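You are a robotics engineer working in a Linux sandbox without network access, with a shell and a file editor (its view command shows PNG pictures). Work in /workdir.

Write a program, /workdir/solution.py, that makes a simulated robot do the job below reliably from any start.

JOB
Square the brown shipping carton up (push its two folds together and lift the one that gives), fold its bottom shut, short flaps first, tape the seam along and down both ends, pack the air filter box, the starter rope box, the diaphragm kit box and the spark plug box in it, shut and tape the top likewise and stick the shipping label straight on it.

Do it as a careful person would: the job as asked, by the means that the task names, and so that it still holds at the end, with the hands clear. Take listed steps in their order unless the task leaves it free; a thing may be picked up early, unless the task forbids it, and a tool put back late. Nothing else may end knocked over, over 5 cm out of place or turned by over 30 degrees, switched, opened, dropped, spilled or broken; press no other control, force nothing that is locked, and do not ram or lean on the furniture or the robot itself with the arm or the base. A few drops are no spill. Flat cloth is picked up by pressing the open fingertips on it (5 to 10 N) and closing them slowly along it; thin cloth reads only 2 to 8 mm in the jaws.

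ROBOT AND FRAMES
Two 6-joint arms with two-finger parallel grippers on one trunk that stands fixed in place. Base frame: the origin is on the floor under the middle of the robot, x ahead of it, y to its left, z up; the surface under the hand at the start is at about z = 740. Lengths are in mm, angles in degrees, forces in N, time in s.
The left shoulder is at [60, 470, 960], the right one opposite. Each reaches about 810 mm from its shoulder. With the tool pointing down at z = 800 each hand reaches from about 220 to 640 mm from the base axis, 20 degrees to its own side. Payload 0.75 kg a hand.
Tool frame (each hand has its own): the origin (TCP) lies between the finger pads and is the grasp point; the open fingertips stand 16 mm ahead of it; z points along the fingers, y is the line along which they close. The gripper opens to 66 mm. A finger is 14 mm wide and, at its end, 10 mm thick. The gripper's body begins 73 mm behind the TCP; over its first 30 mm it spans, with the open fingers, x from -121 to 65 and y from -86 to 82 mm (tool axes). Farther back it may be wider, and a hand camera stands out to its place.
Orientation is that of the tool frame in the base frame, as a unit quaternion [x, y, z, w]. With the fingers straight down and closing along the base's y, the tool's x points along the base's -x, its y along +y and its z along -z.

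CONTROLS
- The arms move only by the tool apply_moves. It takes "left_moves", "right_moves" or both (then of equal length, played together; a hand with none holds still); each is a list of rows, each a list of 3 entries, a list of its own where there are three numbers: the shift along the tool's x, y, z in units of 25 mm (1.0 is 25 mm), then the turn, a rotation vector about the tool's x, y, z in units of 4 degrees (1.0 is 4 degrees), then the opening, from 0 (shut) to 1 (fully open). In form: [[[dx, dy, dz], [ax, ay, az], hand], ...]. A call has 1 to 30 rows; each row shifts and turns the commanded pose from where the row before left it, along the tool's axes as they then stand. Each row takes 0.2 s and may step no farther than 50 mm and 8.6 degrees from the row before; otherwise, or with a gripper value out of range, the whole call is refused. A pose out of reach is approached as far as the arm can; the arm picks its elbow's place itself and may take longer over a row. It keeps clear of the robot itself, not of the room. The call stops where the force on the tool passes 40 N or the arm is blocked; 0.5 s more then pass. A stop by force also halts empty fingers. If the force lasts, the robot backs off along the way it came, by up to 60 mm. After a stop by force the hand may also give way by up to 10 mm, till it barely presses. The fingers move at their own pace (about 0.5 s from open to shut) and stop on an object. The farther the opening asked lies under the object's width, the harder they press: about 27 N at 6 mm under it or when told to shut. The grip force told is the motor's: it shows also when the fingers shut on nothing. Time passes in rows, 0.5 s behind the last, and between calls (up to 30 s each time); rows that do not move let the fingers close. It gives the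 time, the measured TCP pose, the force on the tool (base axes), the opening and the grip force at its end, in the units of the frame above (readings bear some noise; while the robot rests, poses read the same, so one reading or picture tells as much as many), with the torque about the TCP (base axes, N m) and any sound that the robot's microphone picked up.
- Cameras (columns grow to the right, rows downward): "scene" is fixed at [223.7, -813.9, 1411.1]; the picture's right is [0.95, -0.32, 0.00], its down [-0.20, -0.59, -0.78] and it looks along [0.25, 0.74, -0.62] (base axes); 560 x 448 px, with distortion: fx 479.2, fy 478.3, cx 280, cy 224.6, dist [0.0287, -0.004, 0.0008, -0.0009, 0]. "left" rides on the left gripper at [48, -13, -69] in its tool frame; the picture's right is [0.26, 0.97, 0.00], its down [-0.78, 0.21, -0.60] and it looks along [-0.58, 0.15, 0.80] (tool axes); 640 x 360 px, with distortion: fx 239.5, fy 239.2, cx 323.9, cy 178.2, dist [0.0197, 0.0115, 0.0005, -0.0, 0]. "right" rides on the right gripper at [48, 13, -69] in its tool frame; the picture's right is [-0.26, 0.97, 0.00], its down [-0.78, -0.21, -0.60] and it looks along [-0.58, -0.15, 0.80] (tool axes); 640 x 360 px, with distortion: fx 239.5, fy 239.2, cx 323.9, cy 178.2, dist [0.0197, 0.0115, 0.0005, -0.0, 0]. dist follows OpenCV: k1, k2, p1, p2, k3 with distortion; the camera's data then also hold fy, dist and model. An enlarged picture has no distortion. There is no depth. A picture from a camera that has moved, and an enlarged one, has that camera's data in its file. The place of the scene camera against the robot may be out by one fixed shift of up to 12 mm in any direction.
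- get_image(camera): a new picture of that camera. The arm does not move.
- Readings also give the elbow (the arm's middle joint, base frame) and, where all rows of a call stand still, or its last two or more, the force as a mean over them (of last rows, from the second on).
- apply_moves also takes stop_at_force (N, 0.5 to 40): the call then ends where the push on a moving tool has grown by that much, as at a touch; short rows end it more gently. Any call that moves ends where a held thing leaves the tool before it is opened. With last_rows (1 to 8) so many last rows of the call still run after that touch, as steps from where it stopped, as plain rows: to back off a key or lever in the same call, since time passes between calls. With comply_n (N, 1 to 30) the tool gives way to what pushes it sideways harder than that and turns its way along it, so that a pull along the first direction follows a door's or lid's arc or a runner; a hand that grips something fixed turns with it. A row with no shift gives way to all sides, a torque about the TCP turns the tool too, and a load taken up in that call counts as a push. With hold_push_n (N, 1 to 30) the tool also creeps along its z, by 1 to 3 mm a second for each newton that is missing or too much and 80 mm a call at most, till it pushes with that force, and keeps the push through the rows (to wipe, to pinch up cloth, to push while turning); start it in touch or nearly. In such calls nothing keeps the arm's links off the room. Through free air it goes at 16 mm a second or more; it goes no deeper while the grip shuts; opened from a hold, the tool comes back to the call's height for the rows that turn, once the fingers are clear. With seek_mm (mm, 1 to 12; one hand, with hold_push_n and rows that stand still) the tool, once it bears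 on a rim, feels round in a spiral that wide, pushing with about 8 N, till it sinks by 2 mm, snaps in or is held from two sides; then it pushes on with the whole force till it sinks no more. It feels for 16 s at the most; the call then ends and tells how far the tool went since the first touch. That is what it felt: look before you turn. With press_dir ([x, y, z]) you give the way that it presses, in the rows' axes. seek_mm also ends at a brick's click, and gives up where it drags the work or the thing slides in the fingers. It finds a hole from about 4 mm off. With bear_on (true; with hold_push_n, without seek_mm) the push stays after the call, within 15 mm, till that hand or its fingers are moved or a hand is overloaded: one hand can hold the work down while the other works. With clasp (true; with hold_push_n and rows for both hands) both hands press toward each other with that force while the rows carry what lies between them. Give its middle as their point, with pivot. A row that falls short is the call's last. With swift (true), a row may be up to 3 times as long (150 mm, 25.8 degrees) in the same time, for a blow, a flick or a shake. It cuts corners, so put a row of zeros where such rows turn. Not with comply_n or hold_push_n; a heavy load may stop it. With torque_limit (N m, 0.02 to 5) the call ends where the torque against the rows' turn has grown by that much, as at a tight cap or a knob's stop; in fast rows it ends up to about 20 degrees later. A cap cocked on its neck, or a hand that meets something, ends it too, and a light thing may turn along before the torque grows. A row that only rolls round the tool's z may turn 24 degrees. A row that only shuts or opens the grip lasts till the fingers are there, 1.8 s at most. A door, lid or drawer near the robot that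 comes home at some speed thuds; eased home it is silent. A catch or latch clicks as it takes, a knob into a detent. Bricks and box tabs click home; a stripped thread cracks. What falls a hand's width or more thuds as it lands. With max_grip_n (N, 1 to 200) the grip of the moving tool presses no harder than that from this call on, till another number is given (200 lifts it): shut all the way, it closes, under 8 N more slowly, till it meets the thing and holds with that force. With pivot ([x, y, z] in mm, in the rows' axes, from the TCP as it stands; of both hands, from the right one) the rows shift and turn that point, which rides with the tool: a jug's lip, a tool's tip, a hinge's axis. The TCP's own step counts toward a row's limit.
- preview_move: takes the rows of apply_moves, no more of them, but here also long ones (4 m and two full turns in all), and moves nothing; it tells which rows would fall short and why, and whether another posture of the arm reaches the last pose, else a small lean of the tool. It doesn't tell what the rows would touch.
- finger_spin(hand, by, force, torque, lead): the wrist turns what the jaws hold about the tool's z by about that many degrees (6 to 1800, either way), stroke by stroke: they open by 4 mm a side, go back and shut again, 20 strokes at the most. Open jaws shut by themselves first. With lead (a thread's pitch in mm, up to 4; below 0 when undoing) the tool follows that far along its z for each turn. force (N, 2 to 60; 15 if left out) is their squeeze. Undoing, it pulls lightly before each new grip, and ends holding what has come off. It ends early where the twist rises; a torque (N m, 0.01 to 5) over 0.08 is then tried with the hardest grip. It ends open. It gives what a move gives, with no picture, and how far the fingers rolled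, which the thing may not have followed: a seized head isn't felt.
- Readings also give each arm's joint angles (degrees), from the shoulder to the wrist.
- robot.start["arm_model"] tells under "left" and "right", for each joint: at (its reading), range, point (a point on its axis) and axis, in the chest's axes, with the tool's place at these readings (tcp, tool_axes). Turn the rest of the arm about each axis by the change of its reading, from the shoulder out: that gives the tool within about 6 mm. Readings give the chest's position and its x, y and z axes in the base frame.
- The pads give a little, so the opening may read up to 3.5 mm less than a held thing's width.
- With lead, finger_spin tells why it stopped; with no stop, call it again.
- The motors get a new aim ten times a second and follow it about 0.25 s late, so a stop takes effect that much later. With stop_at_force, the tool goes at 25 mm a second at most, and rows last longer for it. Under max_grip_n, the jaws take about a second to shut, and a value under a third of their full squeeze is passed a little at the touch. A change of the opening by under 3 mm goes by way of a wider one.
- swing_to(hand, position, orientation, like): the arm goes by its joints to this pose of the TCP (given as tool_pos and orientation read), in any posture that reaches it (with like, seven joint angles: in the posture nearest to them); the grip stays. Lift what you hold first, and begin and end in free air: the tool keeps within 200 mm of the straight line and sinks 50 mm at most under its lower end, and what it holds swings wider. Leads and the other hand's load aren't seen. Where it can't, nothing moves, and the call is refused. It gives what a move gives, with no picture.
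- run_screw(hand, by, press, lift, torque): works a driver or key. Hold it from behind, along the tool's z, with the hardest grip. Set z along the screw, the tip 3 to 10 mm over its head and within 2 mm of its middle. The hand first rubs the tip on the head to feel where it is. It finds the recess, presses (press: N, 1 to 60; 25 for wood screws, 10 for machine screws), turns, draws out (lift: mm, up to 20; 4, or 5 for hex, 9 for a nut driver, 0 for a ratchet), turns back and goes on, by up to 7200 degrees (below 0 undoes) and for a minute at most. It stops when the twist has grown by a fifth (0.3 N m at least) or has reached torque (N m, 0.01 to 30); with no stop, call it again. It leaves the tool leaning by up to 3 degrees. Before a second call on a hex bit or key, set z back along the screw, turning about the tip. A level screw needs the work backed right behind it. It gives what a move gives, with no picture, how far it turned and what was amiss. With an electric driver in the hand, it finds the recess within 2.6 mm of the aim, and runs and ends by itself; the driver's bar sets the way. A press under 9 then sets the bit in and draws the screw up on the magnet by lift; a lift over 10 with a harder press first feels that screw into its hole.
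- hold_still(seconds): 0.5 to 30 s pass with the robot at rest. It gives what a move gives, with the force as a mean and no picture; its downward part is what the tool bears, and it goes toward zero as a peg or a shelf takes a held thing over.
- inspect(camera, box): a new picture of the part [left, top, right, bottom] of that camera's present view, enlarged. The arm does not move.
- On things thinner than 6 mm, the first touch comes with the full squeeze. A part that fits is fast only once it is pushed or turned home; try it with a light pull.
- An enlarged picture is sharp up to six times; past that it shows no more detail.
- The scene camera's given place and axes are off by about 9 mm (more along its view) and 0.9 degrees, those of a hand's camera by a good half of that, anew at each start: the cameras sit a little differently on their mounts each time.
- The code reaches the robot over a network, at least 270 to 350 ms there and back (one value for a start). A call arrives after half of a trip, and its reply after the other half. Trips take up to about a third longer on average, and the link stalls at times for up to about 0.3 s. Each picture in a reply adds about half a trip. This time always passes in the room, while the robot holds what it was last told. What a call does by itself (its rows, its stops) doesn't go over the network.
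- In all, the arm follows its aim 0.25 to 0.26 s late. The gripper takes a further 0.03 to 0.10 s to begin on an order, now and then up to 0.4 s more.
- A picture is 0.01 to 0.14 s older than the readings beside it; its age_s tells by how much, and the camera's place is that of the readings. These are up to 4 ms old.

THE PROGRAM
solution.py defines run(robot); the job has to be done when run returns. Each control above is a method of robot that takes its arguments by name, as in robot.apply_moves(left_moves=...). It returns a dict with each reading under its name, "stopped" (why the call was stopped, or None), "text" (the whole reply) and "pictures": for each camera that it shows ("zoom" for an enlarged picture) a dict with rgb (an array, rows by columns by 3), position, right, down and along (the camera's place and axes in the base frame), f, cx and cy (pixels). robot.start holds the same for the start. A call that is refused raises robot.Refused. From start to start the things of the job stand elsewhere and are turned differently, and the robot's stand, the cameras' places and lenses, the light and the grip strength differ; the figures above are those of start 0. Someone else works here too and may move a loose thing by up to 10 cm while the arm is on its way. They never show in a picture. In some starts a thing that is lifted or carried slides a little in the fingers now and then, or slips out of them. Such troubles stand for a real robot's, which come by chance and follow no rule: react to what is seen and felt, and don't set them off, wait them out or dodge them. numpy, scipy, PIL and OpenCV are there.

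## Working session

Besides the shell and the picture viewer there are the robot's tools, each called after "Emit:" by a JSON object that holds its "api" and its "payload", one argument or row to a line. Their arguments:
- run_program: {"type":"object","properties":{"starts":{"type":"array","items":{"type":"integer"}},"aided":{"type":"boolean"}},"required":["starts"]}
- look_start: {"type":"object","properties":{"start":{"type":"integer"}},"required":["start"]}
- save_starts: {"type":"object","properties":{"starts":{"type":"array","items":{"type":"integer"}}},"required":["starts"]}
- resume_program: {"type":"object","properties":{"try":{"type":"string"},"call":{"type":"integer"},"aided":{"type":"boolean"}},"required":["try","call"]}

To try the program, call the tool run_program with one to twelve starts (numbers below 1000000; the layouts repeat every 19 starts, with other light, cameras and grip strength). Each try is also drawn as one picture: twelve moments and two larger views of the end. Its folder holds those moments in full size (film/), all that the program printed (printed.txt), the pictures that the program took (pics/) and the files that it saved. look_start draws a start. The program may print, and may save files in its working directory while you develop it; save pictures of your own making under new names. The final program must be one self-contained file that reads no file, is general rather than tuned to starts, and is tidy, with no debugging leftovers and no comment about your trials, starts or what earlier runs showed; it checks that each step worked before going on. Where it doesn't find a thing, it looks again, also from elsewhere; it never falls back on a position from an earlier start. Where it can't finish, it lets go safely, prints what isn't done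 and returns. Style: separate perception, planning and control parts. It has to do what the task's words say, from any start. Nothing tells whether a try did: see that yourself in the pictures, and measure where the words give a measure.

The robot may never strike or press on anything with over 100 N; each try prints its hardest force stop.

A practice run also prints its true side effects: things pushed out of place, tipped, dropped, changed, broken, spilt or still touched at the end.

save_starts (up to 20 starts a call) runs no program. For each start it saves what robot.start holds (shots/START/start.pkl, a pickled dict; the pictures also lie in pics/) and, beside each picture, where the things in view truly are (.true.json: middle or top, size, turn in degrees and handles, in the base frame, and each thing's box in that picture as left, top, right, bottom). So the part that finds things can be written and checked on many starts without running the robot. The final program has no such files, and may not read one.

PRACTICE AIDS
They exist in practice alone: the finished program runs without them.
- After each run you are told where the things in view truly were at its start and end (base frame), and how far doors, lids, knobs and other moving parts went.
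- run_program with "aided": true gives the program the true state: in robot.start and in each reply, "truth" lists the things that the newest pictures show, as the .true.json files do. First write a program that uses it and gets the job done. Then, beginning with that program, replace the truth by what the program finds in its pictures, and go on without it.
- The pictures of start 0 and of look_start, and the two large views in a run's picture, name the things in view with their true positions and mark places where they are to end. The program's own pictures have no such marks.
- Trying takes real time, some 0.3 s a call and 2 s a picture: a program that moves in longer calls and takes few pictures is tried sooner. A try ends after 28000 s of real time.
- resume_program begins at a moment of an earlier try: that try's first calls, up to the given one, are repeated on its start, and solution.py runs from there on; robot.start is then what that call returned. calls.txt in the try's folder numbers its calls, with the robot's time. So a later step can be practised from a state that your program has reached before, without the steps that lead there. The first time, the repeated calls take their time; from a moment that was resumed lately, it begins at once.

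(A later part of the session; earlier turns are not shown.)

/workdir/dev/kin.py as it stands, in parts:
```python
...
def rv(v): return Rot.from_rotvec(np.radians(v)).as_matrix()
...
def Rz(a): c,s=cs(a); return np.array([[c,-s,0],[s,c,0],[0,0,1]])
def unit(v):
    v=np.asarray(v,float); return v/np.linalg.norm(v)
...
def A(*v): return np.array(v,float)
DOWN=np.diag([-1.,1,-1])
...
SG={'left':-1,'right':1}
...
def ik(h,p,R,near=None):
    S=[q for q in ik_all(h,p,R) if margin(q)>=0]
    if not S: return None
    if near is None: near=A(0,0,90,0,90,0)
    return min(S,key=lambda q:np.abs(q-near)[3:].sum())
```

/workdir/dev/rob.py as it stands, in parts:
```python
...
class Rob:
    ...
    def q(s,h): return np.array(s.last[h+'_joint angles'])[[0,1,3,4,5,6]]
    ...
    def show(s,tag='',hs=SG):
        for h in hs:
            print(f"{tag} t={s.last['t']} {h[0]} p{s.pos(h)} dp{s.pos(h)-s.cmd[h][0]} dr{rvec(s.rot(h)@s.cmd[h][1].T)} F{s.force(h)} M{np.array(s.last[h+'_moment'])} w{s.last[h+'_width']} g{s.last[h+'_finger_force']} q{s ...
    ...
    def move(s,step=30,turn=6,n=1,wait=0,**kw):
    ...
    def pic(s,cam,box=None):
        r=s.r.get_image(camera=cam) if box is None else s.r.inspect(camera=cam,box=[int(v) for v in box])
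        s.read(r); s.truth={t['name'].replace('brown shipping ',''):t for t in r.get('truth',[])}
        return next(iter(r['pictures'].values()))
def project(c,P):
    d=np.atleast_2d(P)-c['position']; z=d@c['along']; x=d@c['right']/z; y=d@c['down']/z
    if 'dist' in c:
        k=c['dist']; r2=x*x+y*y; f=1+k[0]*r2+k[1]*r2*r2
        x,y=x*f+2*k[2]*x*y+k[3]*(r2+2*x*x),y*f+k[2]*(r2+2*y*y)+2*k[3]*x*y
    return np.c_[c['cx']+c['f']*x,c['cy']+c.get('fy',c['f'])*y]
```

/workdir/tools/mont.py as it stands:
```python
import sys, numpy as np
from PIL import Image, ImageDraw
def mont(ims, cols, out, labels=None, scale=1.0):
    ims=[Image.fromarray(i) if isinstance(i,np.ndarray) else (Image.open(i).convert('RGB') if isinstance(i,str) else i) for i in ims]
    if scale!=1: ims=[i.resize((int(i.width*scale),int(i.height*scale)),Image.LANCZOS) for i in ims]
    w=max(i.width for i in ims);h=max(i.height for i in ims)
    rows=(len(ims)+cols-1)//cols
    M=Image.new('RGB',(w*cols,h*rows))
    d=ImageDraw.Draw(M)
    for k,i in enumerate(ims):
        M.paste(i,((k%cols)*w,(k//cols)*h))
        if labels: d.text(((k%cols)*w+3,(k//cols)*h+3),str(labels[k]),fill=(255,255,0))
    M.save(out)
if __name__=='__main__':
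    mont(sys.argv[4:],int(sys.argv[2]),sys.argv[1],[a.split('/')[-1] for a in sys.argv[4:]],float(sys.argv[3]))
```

View /workdir/v/a.png

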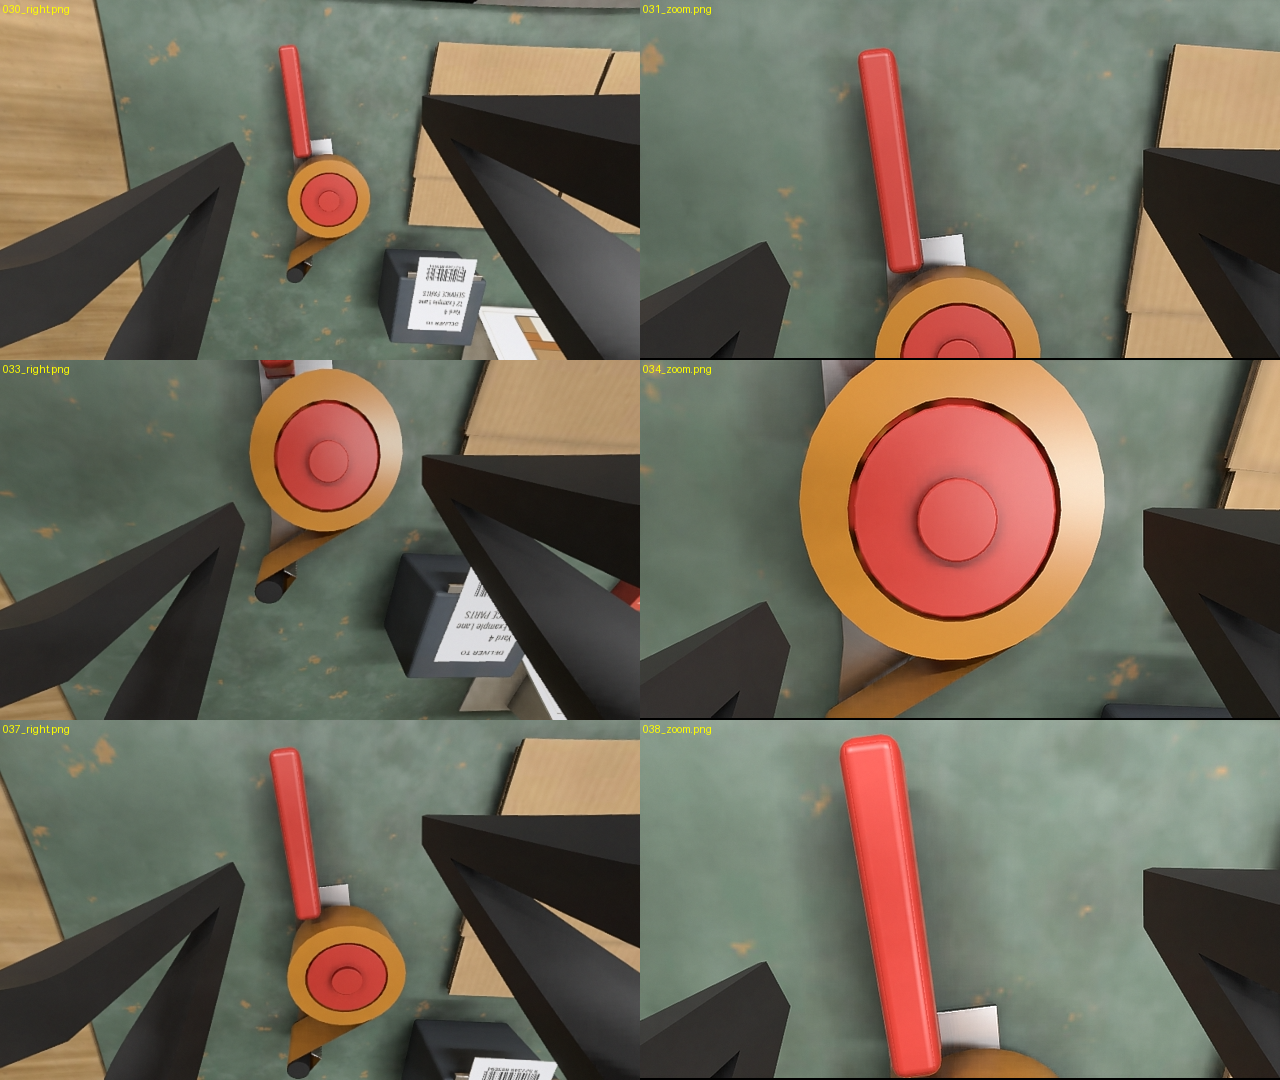

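View /workdir/v/b.png

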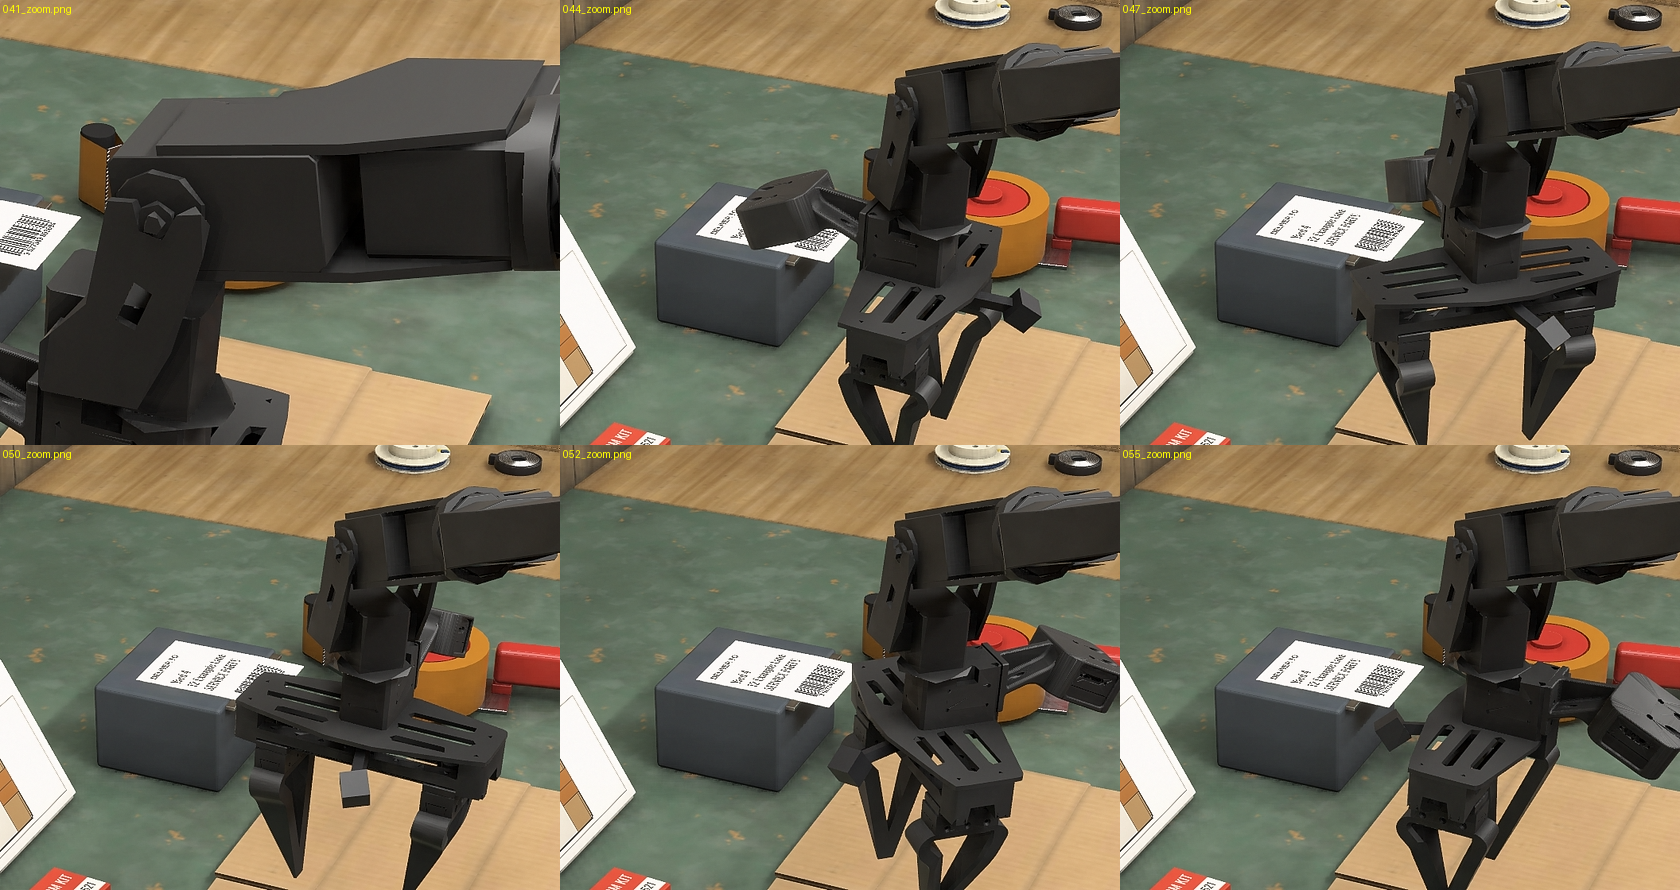

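```bash
cd /workdir; cat >> dev/rob.py <<'E'
def cam_in_tool(h):
    sg=-1 if h=='right' else 1
    tR=np.column_stack([[sg*.2594,.9658,0],[-.777,sg*.2087,-.594],[-.5737,sg*.1541,.8045]]); u,_,vt=np.linalg.svd(tR)
    return A(48,-13*sg,-69),u@vt
def aim(h,tgt,dist,dirn,rightv=(0,1,0)):
    z=unit(dirn); y=unit(np.cross(z,rightv)); cR=np.column_stack([np.cross(y,z),y,z])
    tp,tR=cam_in_tool(h); Rt=cR@tR.T
    return np.array(tgt)-z*dist-Rt@tp,Rt
def keep(R,name,c):
    pickle.dump(dict(c=c,last={k:v for k,v in R.last.items() if k not in('pictures','text')},truth=R.truth),open(name+'.pkl','wb'))
E
cat > solution.py <<'E'
import sys,time; sys.path.insert(0,'/workdir/dev')
from rob import *
def run(robot):
    R=Rob(robot)
    R.move(left=([350,400,1000],DOWN))
    k=0
    tip=A(600,-345,790)
    for tgt,dist,dirn,z in [(tip,200,[0.0,0,-1],1),(tip,180,[0.2,0.7,-1],1),(tip,200,[0.3,-0.7,-1],1),([480,-345,790],330,[0,0,-1],0)]:
        p,Rt=aim('right',tgt,dist,dirn)
        if ik('right',p,Rt) is None: print('unreach',p); continue
        R.move(right=(p,Rt),wait=2); c=R.pic('right'); keep(R,f'g{k}',c)
        if z: c=R.pic('right',[230,125,420,232]); keep(R,f'gz{k}',c)
        k+=1
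    for h in ['right','left']:
        s=SG[h]
        for dist,dirn,yaw in [(380,[0,0,-1],0),(380,[0.5,0,-1],0),(380,[0.6,0.6*s,-1],0),(300,[0.5,0.5*s,-1],45*s),(400,[0,0.8*s,-1],90*s),(400,[0.2,0.8*s,-1],0),(400,[0.7,1.2*s,-1],60*s),(350,[0.1,0.3*s,-1],-40*s)]:
            p,Rt=aim(h,[385,-20,745],dist,dirn,Rz(yaw)@A(0,1,0))
            if ik(h,p,Rt,R.q(h)) is None: print('unreach',h,p); continue
            R.move(**{h:(p,Rt)},wait=2); c=R.pic(h); keep(R,f'c{k}',c); R.show(f'c{k}',[h]); k+=1
        R.move(**{h:([350,-400*s,1000],DOWN)})
    c=R.pic('scene'); keep(R,'s',c)
E
```

```text
(no output)
```

Emit:
{"api": "run_program", "payload": {
  "starts": [14,6],
  "aided": true
}}

```text
start 14: the program ran to its end; ended at 61 s after 32 calls; force stops 0; side effects: none; picture: runs/005_start14/film.png
truly, at the start (base frame, mm): brown shipping carton middle [405.0, 55.0, 742.0], turned -90.0 degrees; air filter box middle [289.0, 320.0, 757.0], turned -90.0 degrees; brown shipping carton inside top [360.0, 55.0, 818.0], turned -90.0 degrees; starter rope box middle [523.0, 217.0, 755.0], turned -177.0 degrees; diaphragm kit box middle [615.0, 103.0, 751.0], turned -94.0 degrees; spark plug box middle [427.0, 308.0, 753.0], turned 22.0 degrees; shipping label middle [605.0, -170.0, 815.0], turned -90.0 degrees; brown shipping carton back bottom flap middle [316.0, -95.0, 751.0], turned to 0.0 degrees (shut 90.0, open 0.0); brown shipping carton back wall middle [405.0, -95.0, 751.0], turned to 178.0 degrees (shut 90.0, open 0.0); brown shipping carton back top flap middle [494.0, -95.0, 751.0], turned to 0.0 degrees (shut 90.0, open 0.0); brown shipping carton front bottom flap middle [316.0, 55.0, 742.0], turned to 0.0 degrees (shut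 90.0, open 0.0); brown shipping carton left bottom flap middle [320.0, 90.0, 748.0], turned to 0.0 degrees (shut 90.0, open 0.0); brown shipping carton left wall middle [405.0, 90.0, 748.0], turned to 2.0 degrees (shut 90.0, open 0.0); brown shipping carton front top flap middle [494.0, 55.0, 742.0], turned to 0.0 degrees (shut 90.0, open 0.0); brown shipping carton left top flap middle [490.0, 90.0, 748.0], turned to 0.0 degrees (shut 90.0, open 0.0); red tape gun middle [449.0, -346.0, 769.0], turned 10.0 degrees
truly, at the end (base frame, mm): brown shipping carton middle [405.0, 55.0, 742.0], turned -90.0 degrees; air filter box middle [289.0, 320.0, 757.0], turned -90.0 degrees; brown shipping carton inside top [360.0, 55.0, 818.0], turned -90.0 degrees; starter rope box middle [523.0, 217.0, 755.0], turned -177.0 degrees; diaphragm kit box middle [615.0, 103.0, 751.0], turned -94.0 degrees; spark plug box middle [427.0, 308.0, 753.0], turned 22.0 degrees; shipping label middle [605.0, -170.0, 815.0], turned -90.0 degrees; red tape gun middle [449.0, -346.0, 769.0], turned 10.0 degrees; brown shipping carton right bottom flap middle [320.0, -130.0, 744.0], turned to -0.0 degrees (shut 90.0, open 0.0); brown shipping carton right wall middle [405.0, -130.0, 744.0], turned to 2.0 degrees (shut 90.0, open 0.0); brown shipping carton back bottom flap middle [316.0, -95.0, 751.0], turned to 0.0 degrees (shut 90.0, open 0.0); brown shipping carton back wall middle [405.0, -95.0, 751.0], turned to 178.0 degrees (shut 90.0, open 0.0); brown shipping carton left bottom flap middle [320.0, 90.0, 748.0], turned to 0.0 degrees (shut 90.0, open 0.0); brown shipping carton left wall middle [405.0, 90.0, 748.0], turned to 2.0 degrees (shut 90.0, open 0.0); brown shipping carton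 back top flap middle [494.0, -95.0, 751.0], turned to 0.0 degrees (shut 90.0, open 0.0); brown shipping carton left top flap middle [490.0, 90.0, 748.0], turned to 0.0 degrees (shut 90.0, open 0.0)
truly, parts that move: brown shipping carton back bottom flap turns from 90 (shut) to 0 (open) degrees: 0 at the start, 0 to 0 on the way, 0 at the end; brown shipping carton back wall turns from 90 (shut) to 0 (open) degrees: 178 at the start, 178 to 178 on the way, 178 at the end; brown shipping carton back top flap turns from 90 (shut) to 0 (open) degrees: 0 at the start, 0 to 0 on the way, 0 at the end; brown shipping carton front bottom flap turns from 90 (shut) to 0 (open) degrees: 0 at the start, 0 to 0 on the way, 0 at the end; brown shipping carton left bottom flap turns from 90 (shut) to 0 (open) degrees: 0 at the start, 0 to 0 on the way, 0 at the end; brown shipping carton left wall turns from 90 (shut) to 0 (open) degrees: 2 at the start, 2 to 2 on the way, 2 at the end; brown shipping carton front top flap turns from 90 (shut) to 0 (open) degrees: 0 at the start, 0 to 0 on the way, 0 at the end; brown shipping carton left top flap turns from 90 (shut) to 0 (open) degrees: 0 at the start, 0 to 0 on the way, 0 at the end
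unreach [ 599.02 -345.1   904.95]
unreach [ 583.7  -398.82  866.52]
unreach [ 571.61 -281.07  881.23]
unreach [ 479.02 -345.1  1034.95]
unreach right [ 384.02  -20.1  1039.95]
c0 t=3.5 r p[ 251.8  -21.1 1009.7] dp[-0.42 -1.    1.32] dr[ 0.04 -0.61 -0.16] F[-3.65 -6.86 -2.7 ] M[ 0.09 -0.06 -0.04] w65.9 g0.0 q[64. 30. 56.  8. 97. 49.] 
c1 t=6.2 r p[ 249.3 -153.2  967.3] dp[ 0.05  1.83 -2.05] dr[-0.19  0.17 -0.14] F[3.69 3.52 0.04] M[-0.12  0.06  0.08] w65.9 g0.1 q[ 48.  -2. 114.  24.  60.   7.] 
c2 t=9.3 r p[ 295.9 -109.8  921.5] dp[-0.85 -1.41  1.56] dr[ 0.17 -0.16 -0.45] F[-3.18 -4.68 -0.85] M[ 0.1  -0.03 -0.03] w65.9 g0.0 q[57. 19. 92.  0. 71. -3.] 
c3 t=12.5 r p[ 383.1 -218.   982.2] dp[-2.   -0.49 -8.13] dr[-0.47  0.97 -0.22] F[ 0.32  0.28 -2.6 ] M[ 0.08 -0.08 -0.02] w65.9 g0.0 q[ 37.  11.  91.   2.  78. -68.] 
c4 t=17.0 r p[ 335.5 -213.7  984.5] dp[ 0.05  0.77 -3.24] dr[0.15 0.51 0.18] F[ 5.83  2.37 -0.31] M[-0.02  0.07  0.06] w65.9 g0.0 q[ 23.  12.  99.  40.  87. -17.] 
c5 t=20.8 r p[ 256.9 -240.2  929.1] dp[0.89 1.14 0.9 ] dr[ 0.33  0.34 -0.03] F[3.44 2.91 0.22] M[-0.06  0.16  0.  ] w65.9 g0.1 q[ 47. -15. 134.   6.  44. -32.] 
c6 t=26.1 r p[355.1 -97.4 998.6] dp[-3.83 -2.16  0.89] dr[ 0.09 -0.07  0.52] F[-4.54 -3.34 -0.56] M[-0.11  0.03  0.11] w65.9 g0.1 q[34. 20. 86. 47. 77. 42.] 
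unreach left [ 384.02  -19.9  1039.95]
c7 t=33.8 l p[ 253.   -17.9 1006.7] dp[ 0.78  2.   -1.68] dr[ 0.48 -0.91 -0.11] F[-3.8   8.24 -2.68] M[-0.12 -0.06  0.01] w66.0 g0.0 q[ 65.  42.  36.   8. 106.  52.] 
c8 t=36.5 l p[251.3 114.9 963.6] dp[ 2.05 -0.13 -5.75] dr[ 1.25  0.07 -0.11] F[ 3.66 -4.12  0.01] M[ 0.15  0.08 -0.07] w66.0 g0.1 q[ 52.   4. 107.  22.  60.  12.] 
c9 t=39.5 l p[297.8  71.2 919.5] dp[ 1.05  2.81 -0.44] dr[ 0.17 -0.48  0.44] F[-3.06  5.38 -1.2 ] M[-0.17 -0.07  0.03] w66.0 g0.0 q[59. 25. 82. -0. 74. -0.] 
c10 t=42.8 l p[384.7 178.6 979.9] dp[ -0.4    1.09 -10.43] dr[1.16 0.64 0.32] F[ 0.73 -0.4  -3.1 ] M[-0.08 -0.11  0.  ] w66.0 g0.1 q[ 41.  16.  84.   1.  80. -64.] 
c11 t=47.3 l p[336.5 174.2 982. ] dp[ 1.05 -0.27 -5.74] dr[ 0.8   0.44 -0.35] F[ 5.78 -3.17 -0.59] M[ 0.09  0.08 -0.11] w66.0 g0.1 q[ 28.  16.  94.  40.  85. -12.] 
c12 t=51.2 l p[257.8 201.9 926.5] dp[ 1.79  0.56 -1.7 ] dr[ 0.63  0.03 -0.11] F[ 2.9  -3.42 -0.69] M[0.08 0.13 0.03] w66.0 g0.1 q[ 52.  -9. 128.   3.  43. -24.] 
c13 t=56.4 l p[357.2  57.5 996.9] dp[-1.73  2.26 -0.81] dr[ 0.74 -0.37 -0.4 ] F[-5.23  4.03 -0.67] M[ 0.08  0.   -0.14] w66.0 g0.1 q[38. 25. 78. 46. 76. 47.]

start 6: the program ran to its end; ended at 64 s after 32 calls; force stops 0; side effects: none; picture: runs/005_start6/film.png
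truly, at the start (base frame, mm): brown shipping carton middle [405.0, -45.0, 742.0], turned -90.0 degrees; air filter box middle [415.0, 241.0, 757.0], turned 110.0 degrees; brown shipping carton inside top [360.0, -45.0, 818.0], turned -90.0 degrees; starter rope box middle [485.0, 111.0, 755.0], turned 97.0 degrees; diaphragm kit box middle [604.0, -34.0, 751.0], turned -61.0 degrees; spark plug box middle [398.0, 123.0, 753.0], turned 84.0 degrees; shipping label middle [605.0, -270.0, 815.0], turned -90.0 degrees; brown shipping carton back bottom flap middle [316.0, -195.0, 751.0], turned to 0.0 degrees (shut 90.0, open 0.0); brown shipping carton back wall middle [405.0, -195.0, 751.0], turned to 178.0 degrees (shut 90.0, open 0.0); brown shipping carton right bottom flap middle [320.0, -230.0, 744.0], turned to -0.0 degrees (shut 90.0, open 0.0); brown shipping carton front bottom flap middle [316.0, -45.0, 742.0], turned to 0.0 degrees (shut 90.0, open 0.0); brown shipping carton left bottom flap middle [320.0, -10.0, 748.0], turned to 0.0 degrees (shut 90.0, open 0.0); brown shipping carton right wall middle [405.0, -230.0, 744.0], turned to 2.0 degrees (shut 90.0, open 0.0); brown shipping carton left wall middle [405.0, -10.0, 748.0], turned to 2.0 degrees (shut 90.0, open 0.0); brown shipping carton back top flap middle [494.0, -195.0, 751.0], turned to 0.0 degrees (shut 90.0, open 0.0); brown shipping carton right top flap middle [490.0, -230.0, 744.0], turned to -0.0 degrees (shut 90.0, open 0.0)
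truly, at the end (base frame, mm): brown shipping carton middle [405.0, -45.0, 742.0], turned -90.0 degrees; air filter box middle [415.0, 241.0, 757.0], turned 110.0 degrees; brown shipping carton inside top [360.0, -45.0, 818.0], turned -90.0 degrees; starter rope box middle [485.0, 111.0, 755.0], turned 97.0 degrees; diaphragm kit box middle [604.0, -34.0, 751.0], turned -61.0 degrees; spark plug box middle [398.0, 123.0, 753.0], turned 84.0 degrees; shipping label middle [605.0, -270.0, 815.0], turned -90.0 degrees; red tape gun middle [449.0, -446.0, 769.0], turned 10.0 degrees; brown shipping carton right bottom flap middle [320.0, -230.0, 744.0], turned to -0.0 degrees (shut 90.0, open 0.0); brown shipping carton right wall middle [405.0, -230.0, 744.0], turned to 2.0 degrees (shut 90.0, open 0.0); brown shipping carton back bottom flap middle [316.0, -195.0, 751.0], turned to 0.0 degrees (shut 90.0, open 0.0); brown shipping carton back wall middle [405.0, -195.0, 751.0], turned to 178.0 degrees (shut 90.0, open 0.0); brown shipping carton right top flap middle [490.0, -230.0, 744.0], turned to -0.0 degrees (shut 90.0, open 0.0); brown shipping carton back top flap middle [494.0, -195.0, 751.0], turned to 0.0 degrees (shut 90.0, open 0.0); label feeder middle [631.0, -270.0, 777.0], turned -90.0 degrees; brown shipping carton front bottom flap middle [316.0, -45.0, 742.0], turned to 0.0 degrees (shut 90.0, open 0.0)
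truly, parts that move: brown shipping carton back bottom flap turns from 90 (shut) to 0 (open) degrees: 0 at the start, 0 to 0 on the way, 0 at the end; brown shipping carton back wall turns from 90 (shut) to 0 (open) degrees: 178 at the start, 178 to 178 on the way, 178 at the end; brown shipping carton right bottom flap turns from 90 (shut) to 0 (open) degrees: -0 at the start, -0 to -0 on the way, -0 at the end; brown shipping carton front bottom flap turns from 90 (shut) to 0 (open) degrees: 0 at the start, 0 to 0 on the way, 0 at the end; brown shipping carton left bottom flap turns from 90 (shut) to 0 (open) degrees: 0 at the start, 0 to 0 on the way, 0 at the end; brown shipping carton right wall turns from 90 (shut) to 0 (open) degrees: 2 at the start, 2 to 2 on the way, 2 at the end; brown shipping carton left wall turns from 90 (shut) to 0 (open) degrees: 2 at the start, 2 to 2 on the way, 2 at the end; brown shipping carton back top flap turns from 90 (shut) to 0 (open) degrees: 0 at the start, 0 to 0 on the way, 0 at the end
unreach [ 599.02 -345.1   904.95]
unreach [ 583.7  -398.82  866.52]
unreach [ 571.61 -281.07  881.23]
unreach [ 479.02 -345.1  1034.95]
unreach right [ 384.02  -20.1  1039.95]
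c0 t=5.2 r p[ 252.   -21.1 1010.2] dp[-0.22 -1.    1.82] dr[-0.22 -0.41 -0.14] F[-3.8  -6.55 -2.66] M[ 0.12 -0.13  0.  ] w66.1 g0.0 q[63. 30. 56.  8. 98. 49.] 
c1 t=8.0 r p[ 248.6 -152.6  966.6] dp[-0.65  2.43 -2.75] dr[-0.3   0.12 -0.03] F[3.18 3.35 0.06] M[-0.13  0.07  0.07] w66.1 g0.0 q[ 48.  -2. 114.  24.  60.   7.] 
c2 t=11.2 r p[ 296.5 -109.5  920.6] dp[-0.25 -1.11  0.66] dr[-0.14 -0.07 -0.54] F[-2.89 -4.37 -1.14] M[ 0.14  0.02 -0.03] w66.1 g0.0 q[57. 19. 91.  0. 71. -3.] 
c3 t=14.7 r p[ 383.9 -218.1  980.9] dp[-1.2  -0.59 -9.43] dr[-0.54  0.88 -0.32] F[ 0.35  0.26 -3.22] M[ 0.05 -0.11  0.04] w66.1 g0.0 q[ 37.  11.  91.   2.  78. -68.] 
c4 t=19.3 r p[ 336.2 -214.1  984.1] dp[ 0.75  0.37 -3.64] dr[-0.09  0.43  0.19] F[ 5.66  2.07 -0.09] M[-0.05  0.08  0.13] w66.1 g0.1 q[ 23.  12.  99.  40.  87. -17.] 
c5 t=23.2 r p[ 256.1 -241.   927.9] dp[ 0.09  0.34 -0.3 ] dr[0.23 0.24 0.11] F[2.88 2.6  0.31] M[-0.08  0.13  0.  ] w66.1 g0.0 q[ 47. -15. 134.   6.  43. -32.] 
c6 t=28.6 r p[356.8 -96.9 999.2] dp[-2.13 -1.66  1.49] dr[-0.09 -0.09  0.31] F[-4.98 -3.23 -0.87] M[-0.04 -0.12 -0.05] w66.1 g0.1 q[34. 20. 85. 47. 78. 42.] 
unreach left [ 384.02  -19.9  1039.95]
c7 t=36.4 l p[ 252.7  -21.1 1009.2] dp[ 0.48 -1.2   0.82] dr[-0.   -0.27  0.04] F[-3.83  8.73 -2.97] M[-0.14 -0.11  0.01] w66.1 g0.1 q[ 65.  43.  34.   9. 107.  53.] 
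c8 t=39.2 l p[250.4 114.8 965.7] dp[ 1.15 -0.23 -3.65] dr[0.57 0.19 0.14] F[ 3.65 -4.3   0.43] M[ 0.17  0.04 -0.06] w66.1 g0.0 q[ 52.   4. 107.  23.  60.  12.] 
c9 t=42.4 l p[295.3  70.1 921.7] dp[-1.45  1.71  1.76] dr[-0.3   0.31  0.55] F[-2.84  5.25 -1.15] M[-0.14 -0.05  0.05] w66.1 g0.0 q[59. 25. 82.  1. 74. -0.] 
c10 t=45.8 l p[384.3 177.9 981.3] dp[-0.8   0.39 -9.03] dr[0.68 0.7  0.23] F[ 0.73 -1.1  -2.59] M[-0.03 -0.14 -0.01] w66.1 g0.0 q[ 41.  16.  84.   2.  80. -64.] 
c11 t=50.4 l p[335.8 173.9 983.1] dp[ 0.35 -0.57 -4.64] dr[ 0.02  0.56 -0.63] F[ 5.77 -3.03 -0.06] M[ 0.08  0.11 -0.12] w66.1 g0.1 q[ 28.  16.  95.  41.  85. -13.] 
c12 t=54.4 l p[256.7 200.8 928.3] dp[ 0.69 -0.54  0.1 ] dr[-0.26  0.43  0.02] F[ 3.33 -3.4  -0.15] M[0.1  0.12 0.01] w66.1 g0.0 q[ 52.  -9. 128.   4.  43. -25.] 
c13 t=59.8 l p[357.1  56.2 998.6] dp[-1.83  0.96  0.89] dr[-0.1   0.23 -0.36] F[-5.35  3.73 -0.85] M[ 0.04 -0.11  0.03] w66.1 g0.1 q[38. 25. 78. 47. 77. 47.]
```

```bash
cd /workdir; cat > dev/vis.py <<'E'
import numpy as np, cv2, pickle
from rob import *
from scipy.optimize import least_squares
from scipy.ndimage import map_coordinates
def sample(img,uv):
    return map_coordinates(img,[uv[...,1],uv[...,0]],order=1,mode='nearest')
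def moved(c,x):
    d=dict(c); R=rv(x[3:6]); d['position']=c['position']+x[:3]
    for k in('right','down','along'): d[k]=R@c[k]
    return d
def ray(c,uv):
    uv=np.atleast_2d(uv).astype(float)
    K=np.array([[c['f'],0,c['cx']],[0,c.get('fy',c['f']),c['cy']],[0,0,1]])
    xy=cv2.undistortPoints(uv[:,None],K,np.array(c.get('dist',np.zeros(5)),float))[:,0]
    return xy[:,:1]*c['right']+xy[:,1:]*c['down']+c['along']
def on_plane(c,uv,z):
    d=ray(c,uv); return c['position']+d*((z-c['position'][2])/d[:,2:])
def flat_outline(ct):
    o=A(*ct['centre'][:2],0); Q=Rz(ct['yaw'])
    def P(u,v,z): return o+Q@A(u,v,z)
    S=[]
    for s in(1,-1):
        S+=[(P(-105,s*122.5,746),P(35,s*122.5,750),Q@A(0,s,0)),(P(45,s*126.5,752),P(255,s*126.5,752),Q@A(0,s,0))]
    S+=[(P(-110,-120,744),P(-110,120,744),Q@A(-1,0,0)),(P(260,-120,751),P(260,120,751),Q@A(1,0,0))]
    return S
def brown(rgb):
    f=cv2.GaussianBlur(rgb.astype(np.float32),(0,0),0.7); return (f[...,0]-f[...,1]*0.5-f[...,2]*0.5)/(f.sum(2)+30), f.max(2)
def fit_cam(c,S,draw=None):
    b,v=brown(c['rgb']); H,W=b.shape
    P=np.concatenate([np.linspace(a,e,30) for a,e,n in S]); T=np.concatenate([[unit(e-a)]*30 for a,e,n in S]); N=np.concatenate([[n]*30 for a,e,n in S])
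    x=np.zeros(6)
    for w in(35,25,12,6,4,3):
        cc=moved(c,x); uv=project(cc,P); t=project(cc,P+T)-uv; n=np.c_[t[:,1],-t[:,0]]; n/=np.linalg.norm(n,axis=1)[:,None]
        n*=np.sign(((project(cc,P+N)-uv)*n).sum(1))[:,None]
        k=np.arange(-w,w+.1,.25); pts=uv[:,None]+k[None,:,None]*n[:,None]
        g=sample(b,pts-n[:,None])-sample(b,pts+n[:,None]); g[(sample(b,pts-3*n[:,None])<0.06)|(sample(v,pts+4*n[:,None])<60)]=0
        j=g.argmax(1); e=pts[np.arange(len(P)),j]
        ok=(g.max(1)>0.04)&(e[:,0]>3)&(e[:,0]<W-3)&(e[:,1]>3)&(e[:,1]<H-3)
        r=least_squares(lambda x:np.r_[((project(moved(c,x),P[ok])-e[ok])*n[ok]).sum(1),x[:3]/50,x[3:]/10],x,loss='soft_l1',f_scale=0.5); x=r.x
    if draw is not None:
        for u in project(moved(c,x),P): cv2.circle(draw,tuple(int(a) for a in u.round()),1,(0,255,255),-1)
        for u in project(c,P): cv2.circle(draw,tuple(int(a) for a in u.round()),1,(255,0,0),-1)
    return x,ok.sum(),np.median(np.abs(r.fun))
E
cat > dev/t1.py <<'E'
import sys; sys.path.insert(0,'/workdir/tools')
from vis import *
from mont import mont
ims=[]
for run,ct in(('005_start14',dict(centre=[405,55],yaw=-90)),('005_start6',dict(centre=[405,-45],yaw=-90))):
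  for k in list(range(14))+['s']:
    d=pickle.load(open(f'/workdir/runs/{run}/'+(f'c{k}' if k!='s' else k)+'.pkl','rb')); c=d['c']; im=c['rgb'].copy()
    x,n,m=fit_cam(c,flat_outline(ct),im); ims.append(im)
    if k=='s': print('scene',x,n,m); continue
    h='right' if k<7 else 'left'; p=np.array(d['last'][h+'_tool_pos']); R=Rot.from_quat(d['last'][h+'_orientation']).as_matrix()
    dp=c['position']+x[:3]+rv(x[3:])@(p-c['position'])-p
    print(k,h[0],'dcam',x[:3].round(1),'dtcp',dp.round(1),'drot',x[3:].round(1),'in tool',(R.T@x[3:]).round(1),n,round(m,2),np.round(d['last'][h+'_joint angles']).astype(int)[[0,1,3,4,5,6]])
mont(ims[:15],4,'/workdir/v/a.png',scale=0.6)
E
cd dev; python3 t1.py
```

```text
0 r dcam [30.   4.7 -3.7] dtcp [24.6  3.4 -6. ] drot [-2.2  3.9  2.7] in tool [ 1.5  4.4 -2.3] 133 0.48 [64 30 56  8 97 49]
1 r dcam [20.2  1.9 -2.6] dtcp [16.   2.3 -4.5] drot [-0.9  2.1  2.5] in tool [-0.4  3.  -1.4] 145 0.52 [ 48  -2 114  24  60   7]
2 r dcam [15.9  6.7 -7.5] dtcp [ 11.8   5.3 -10. ] drot [-2.1  2.2  2.3] in tool [-0.7  2.9 -2.3] 145 0.5 [57 19 92  0 71 -3]
3 r dcam [  4.3   6.1 -13.3] dtcp [ -0.    5.5 -13.6] drot [-0.4  1.1  3.3] in tool [-1.3  0.1 -3.3] 152 0.3 [ 37  11  91   2  78 -68]
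4 r dcam [ 58.  -40.5  -2.2] dtcp [ 46.4 -36.5   0.2] drot [3.3 8.3 2.1] in tool [-7.   5.7  1.1] 140 0.73 [ 23  12  99  40  87 -17]
5 r dcam [12.1  9.9 -8. ] dtcp [  9.1   9.5 -10.4] drot [-1.8  0.9  2.1] in tool [-1.   1.8 -2.1] 158 0.56 [ 47 -15 134   6  44 -32]
6 r dcam [ 12.5   6.3 -11.9] dtcp [ 10.5   6.7 -11.9] drot [0.1 0.6 2.7] in tool [ 1.5  1.7 -1.5] 142 0.34 [34 20 86 47 77 42]
7 l dcam [13.2  9.6 -5.1] dtcp [13.7  5.7 -4.7] drot [-1.7 -0.4 -2.4] in tool [ 1.2 -0.8  2.6] 140 0.28 [ 65  42  36   8 106  52]
8 l dcam [ 12.1   6.7 -13.6] dtcp [ 12.2   3.5 -11.7] drot [-0.9 -2.  -3.2] in tool [-0.  -0.8  3.8] 128 0.4 [ 52   4 107  22  60  12]
9 l dcam [ 9.7 -0.  -8.3] dtcp [ 9.3 -2.7 -7.1] drot [-0.7 -1.2 -3. ] in tool [-0.7 -1.2  3. ] 103 0.36 [59 25 82  0 74  0]
10 l dcam [  3.8  -2.1 -11.2] dtcp [  3.4  -2.4 -11.1] drot [-0.2 -1.3 -2.2] in tool [-1.2  0.1  2.3] 153 0.26 [ 41  16  84   1  80 -64]
11 l dcam [  6.1   0.9 -15.5] dtcp [  6.3   0.3 -15. ] drot [-0.2 -1.5 -1.8] in tool [-1.   0.1  2.2] 149 0.26 [ 28  16  94  40  85 -12]
12 l dcam [13.7 -2.3 -7.9] dtcp [11.5 -4.4 -6.8] drot [-0.3 -1.4 -3.3] in tool [-0.3 -0.9  3.5] 159 0.28 [ 52  -9 128   3  43 -24]
13 l dcam [ 15.7   5.9 -12. ] dtcp [ 14.9   5.2 -11.9] drot [-0.3  0.2 -1.3] in tool [-0.5  0.9  0.9] 128 0.25 [38 25 78 46 76 47]
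scene [  93.53 -147.81 -285.02   -7.99    1.83   -2.15] 122 0.2840930932987543
0 r dcam [ 11.   25.2 -21.4] dtcp [ 14.   19.8 -19.7] drot [-1.5 -2.4 -4.9] in tool [ 1.3 -2.1  5.1] 154 0.49 [63 30 56  8 98 49]
1 r dcam [  6.4  28.2 -13.9] dtcp [  9.3  22.6 -15.2] drot [-3.  -0.8 -3.1] in tool [ 3.1 -0.4  3. ] 145 0.58 [ 48  -2 114  24  60   7]
2 r dcam [  3.   28.6 -16.2] dtcp [  8.5  23.8 -15.5] drot [-2.1 -2.9 -3.4] in tool [3.4 0.3 3.4] 102 0.33 [57 19 91  0 71 -3]
3 r dcam [ -3.8  23.7 -15.8] dtcp [  2.9  19.5 -18.6] drot [-3.3 -3.6 -2.7] in tool [2.7 4.1 2.6] 118 0.25 [ 37  11  91   2  78 -68]
4 r dcam [  2.6  21.2 -15.3] dtcp [  2.3  13.  -21.1] drot [-6.4  1.4 -1.6] in tool [4.2 2.1 4.9] 150 0.47 [ 23  12  99  40  87 -17]
5 r dcam [ 0.6 31.1 -7.1] dtcp [ 5.1 27.5 -7.9] drot [-1.8 -1.6 -3. ] in tool [2.8 1.5 2.1] 133 0.45 [ 47 -15 134   6  43 -32]
6 r dcam [  5.9  29.1 -24.6] dtcp [  4.5  20.6 -26.9] drot [-5.6  1.6 -2.3] in tool [ 3.6 -2.3  4.7] 111 0.25 [34 20 85 47 78 42]
7 l dcam [ 6.9  7.8 -4.1] dtcp [ 4.8  1.6 -4.8] drot [-3.4  1.5 -2.5] in tool [3.2 0.7 3. ] 149 0.26 [ 65  43  34   9 107  53]
8 l dcam [ 8.8  1.5 -7.4] dtcp [ 7.6 -2.3 -5.8] drot [-2.4  0.1 -1.5] in tool [ 2.2 -0.5  1.7] 130 0.48 [ 52   4 107  23  60  12]
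9 l dcam [ -0.7   2.  -14.4] dtcp [ -1.8  -2.2 -12.8] drot [-2.3 -0.3 -2.3] in tool [ 0.9 -2.1  2.3] 107 0.27 [59 25 82  1 74  0]
10 l dcam [ -1.9   0.8 -13.6] dtcp [ -2.7  -1.2 -12. ] drot [-1.7 -0.5 -1.6] in tool [-0.9 -1.5  1.6] 155 0.25 [ 41  16  84   2  80 -64]
11 l dcam [  0.6  -1.9 -11. ] dtcp [ 1.6 -4.4 -8.8] drot [-2.1 -1.1 -0.3] in tool [ 1.1 -1.3  1.8] 146 0.25 [ 28  16  95  41  85 -13]
12 l dcam [-18.7 -63.7  25. ] dtcp [-13.5 -51.   16.2] drot [12.1 -3.9  1.5] in tool [-6.9 10.7  1.4] 116 0.77 [ 52  -9 128   4  43 -25]
13 l dcam [ 4.7  2.5 -7.9] dtcp [ 5.9 -1.4 -6.5] drot [-2.8 -0.7  0.2] in tool [2.5 0.5 1.3] 149 0.27 [38 25 78 47 77 47]
scene [-141.33  176.23  206.17  -16.87   -6.93   -4.54] 124 0.9009471025059754
```

View /workdir/v/a.png

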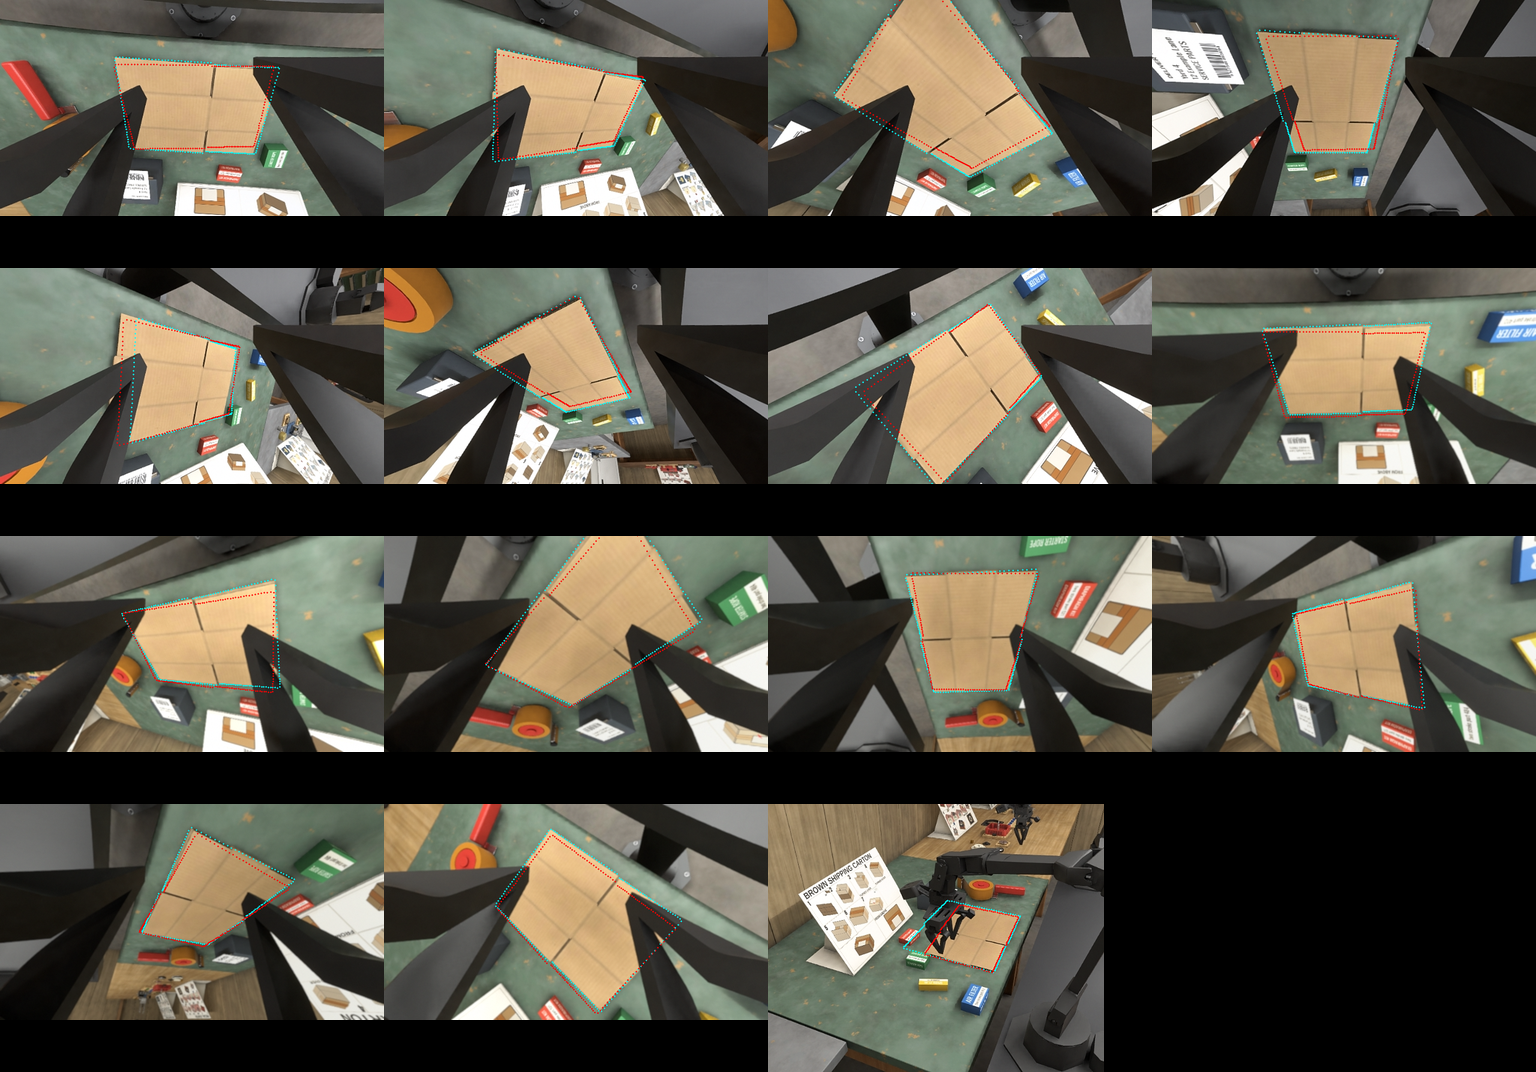

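```bash
cd /workdir/dev; cat > t2.py <<'E'
from vis import *
import json,collections
D=collections.defaultdict(list)
for i in range(19):
    T={}
    for c in ['scene','left','right']:
        for t in json.load(open(f'../shots/{i}/pics/000_{c}.true.json'))['things']: T[t['name'].replace('brown shipping ','')]=t
    if 'carton' not in T: continue
    ct=T['carton']; yaw=ct['yaw']
    for n,t in T.items():
        if n=='carton back wall': v=A(*t['pivot'])-ct['centre']; yaw=np.degrees(np.arctan2(v[1],v[0]))
    Q=Rz(yaw); o=A(*ct['centre'][:2],0)
    for n,t in T.items():
        if n.startswith('carton'):
            for k in('centre','pivot','top','handles'):
                if k in t: D[n,k].append(Q.T@(np.array(t[k]).reshape(3)-o))
for k in sorted(D): print(k,np.mean(D[k],0).round(1),len(D[k]))
E
python3 t2.py
python3 - <<'E'
import sys; sys.path.insert(0,'/workdir/dev')
from vis import *
d=pickle.load(open('/workdir/runs/005_start14/c3.pkl','rb'))
Image.fromarray(d['c']['rgb']).resize((1600,900),Image.LANCZOS).save('/workdir/v/a.png')
E
```

```text
('carton', 'centre') [  0.   0. 742.] 18
('carton back bottom flap', 'centre') [149.8 -88.9 751. ] 18
('carton back bottom flap', 'handles') [ 185.7 -118.7  751. ] 18
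('carton back bottom flap', 'pivot') [149.9 -50.8 751. ] 18
('carton back top flap', 'centre') [149.9  88.9 751. ] 14
('carton back top flap', 'handles') [149.9 118.8 751. ] 14
('carton back top flap', 'pivot') [149.9  50.8 751. ] 14
('carton back wall', 'centre') [149.9   0.1 751. ] 17
('carton back wall', 'pivot') [259.9   0.  749. ] 17
('carton front bottom flap', 'centre') [ -0.1 -88.9 742. ] 18
('carton front bottom flap', 'handles') [ -35.9 -118.8  742. ] 18
('carton front bottom flap', 'pivot') [  0.  -50.9 742. ] 18
('carton front top flap', 'centre') [ -0.   88.8 742. ] 14
('carton front top flap', 'handles') [ -0.  118.7 742. ] 14
('carton front top flap', 'pivot') [ -0.1  50.7 742. ] 14
('carton inside', 'top') [ -0.1 -44.9 818. ] 18
('carton left bottom flap', 'centre') [-35.1 -85.1 748. ] 18
('carton left bottom flap', 'handles') [ -11.2 -115.   749. ] 18
('carton left bottom flap', 'pivot') [-35.1 -46.9 748. ] 18
('carton left top flap', 'centre') [-35.   84.8 748. ] 17
('carton left top flap', 'handles') [-35.2 114.7 748. ] 17
('carton left top flap', 'pivot') [-35.2  46.8 748. ] 17
('carton left wall', 'centre') [-35.1  -0.1 748. ] 18
('carton left wall', 'pivot') [ 39.9  -0.1 749. ] 18
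('carton right bottom flap', 'centre') [184.9 -85.  744. ] 6
('carton right bottom flap', 'handles') [ 160.9 -114.9  744. ] 6
('carton right bottom flap', 'pivot') [185.  -46.8 744. ] 6
('carton right top flap', 'centre') [185.  85. 744.] 1
('carton right top flap', 'handles') [185. 115. 744.] 1
('carton right top flap', 'pivot') [185.  47. 744.] 1
('carton right wall', 'centre') [185.1  -0.1 744. ] 5
('carton right wall', 'pivot') [109.8  -0.1 743. ] 5
```

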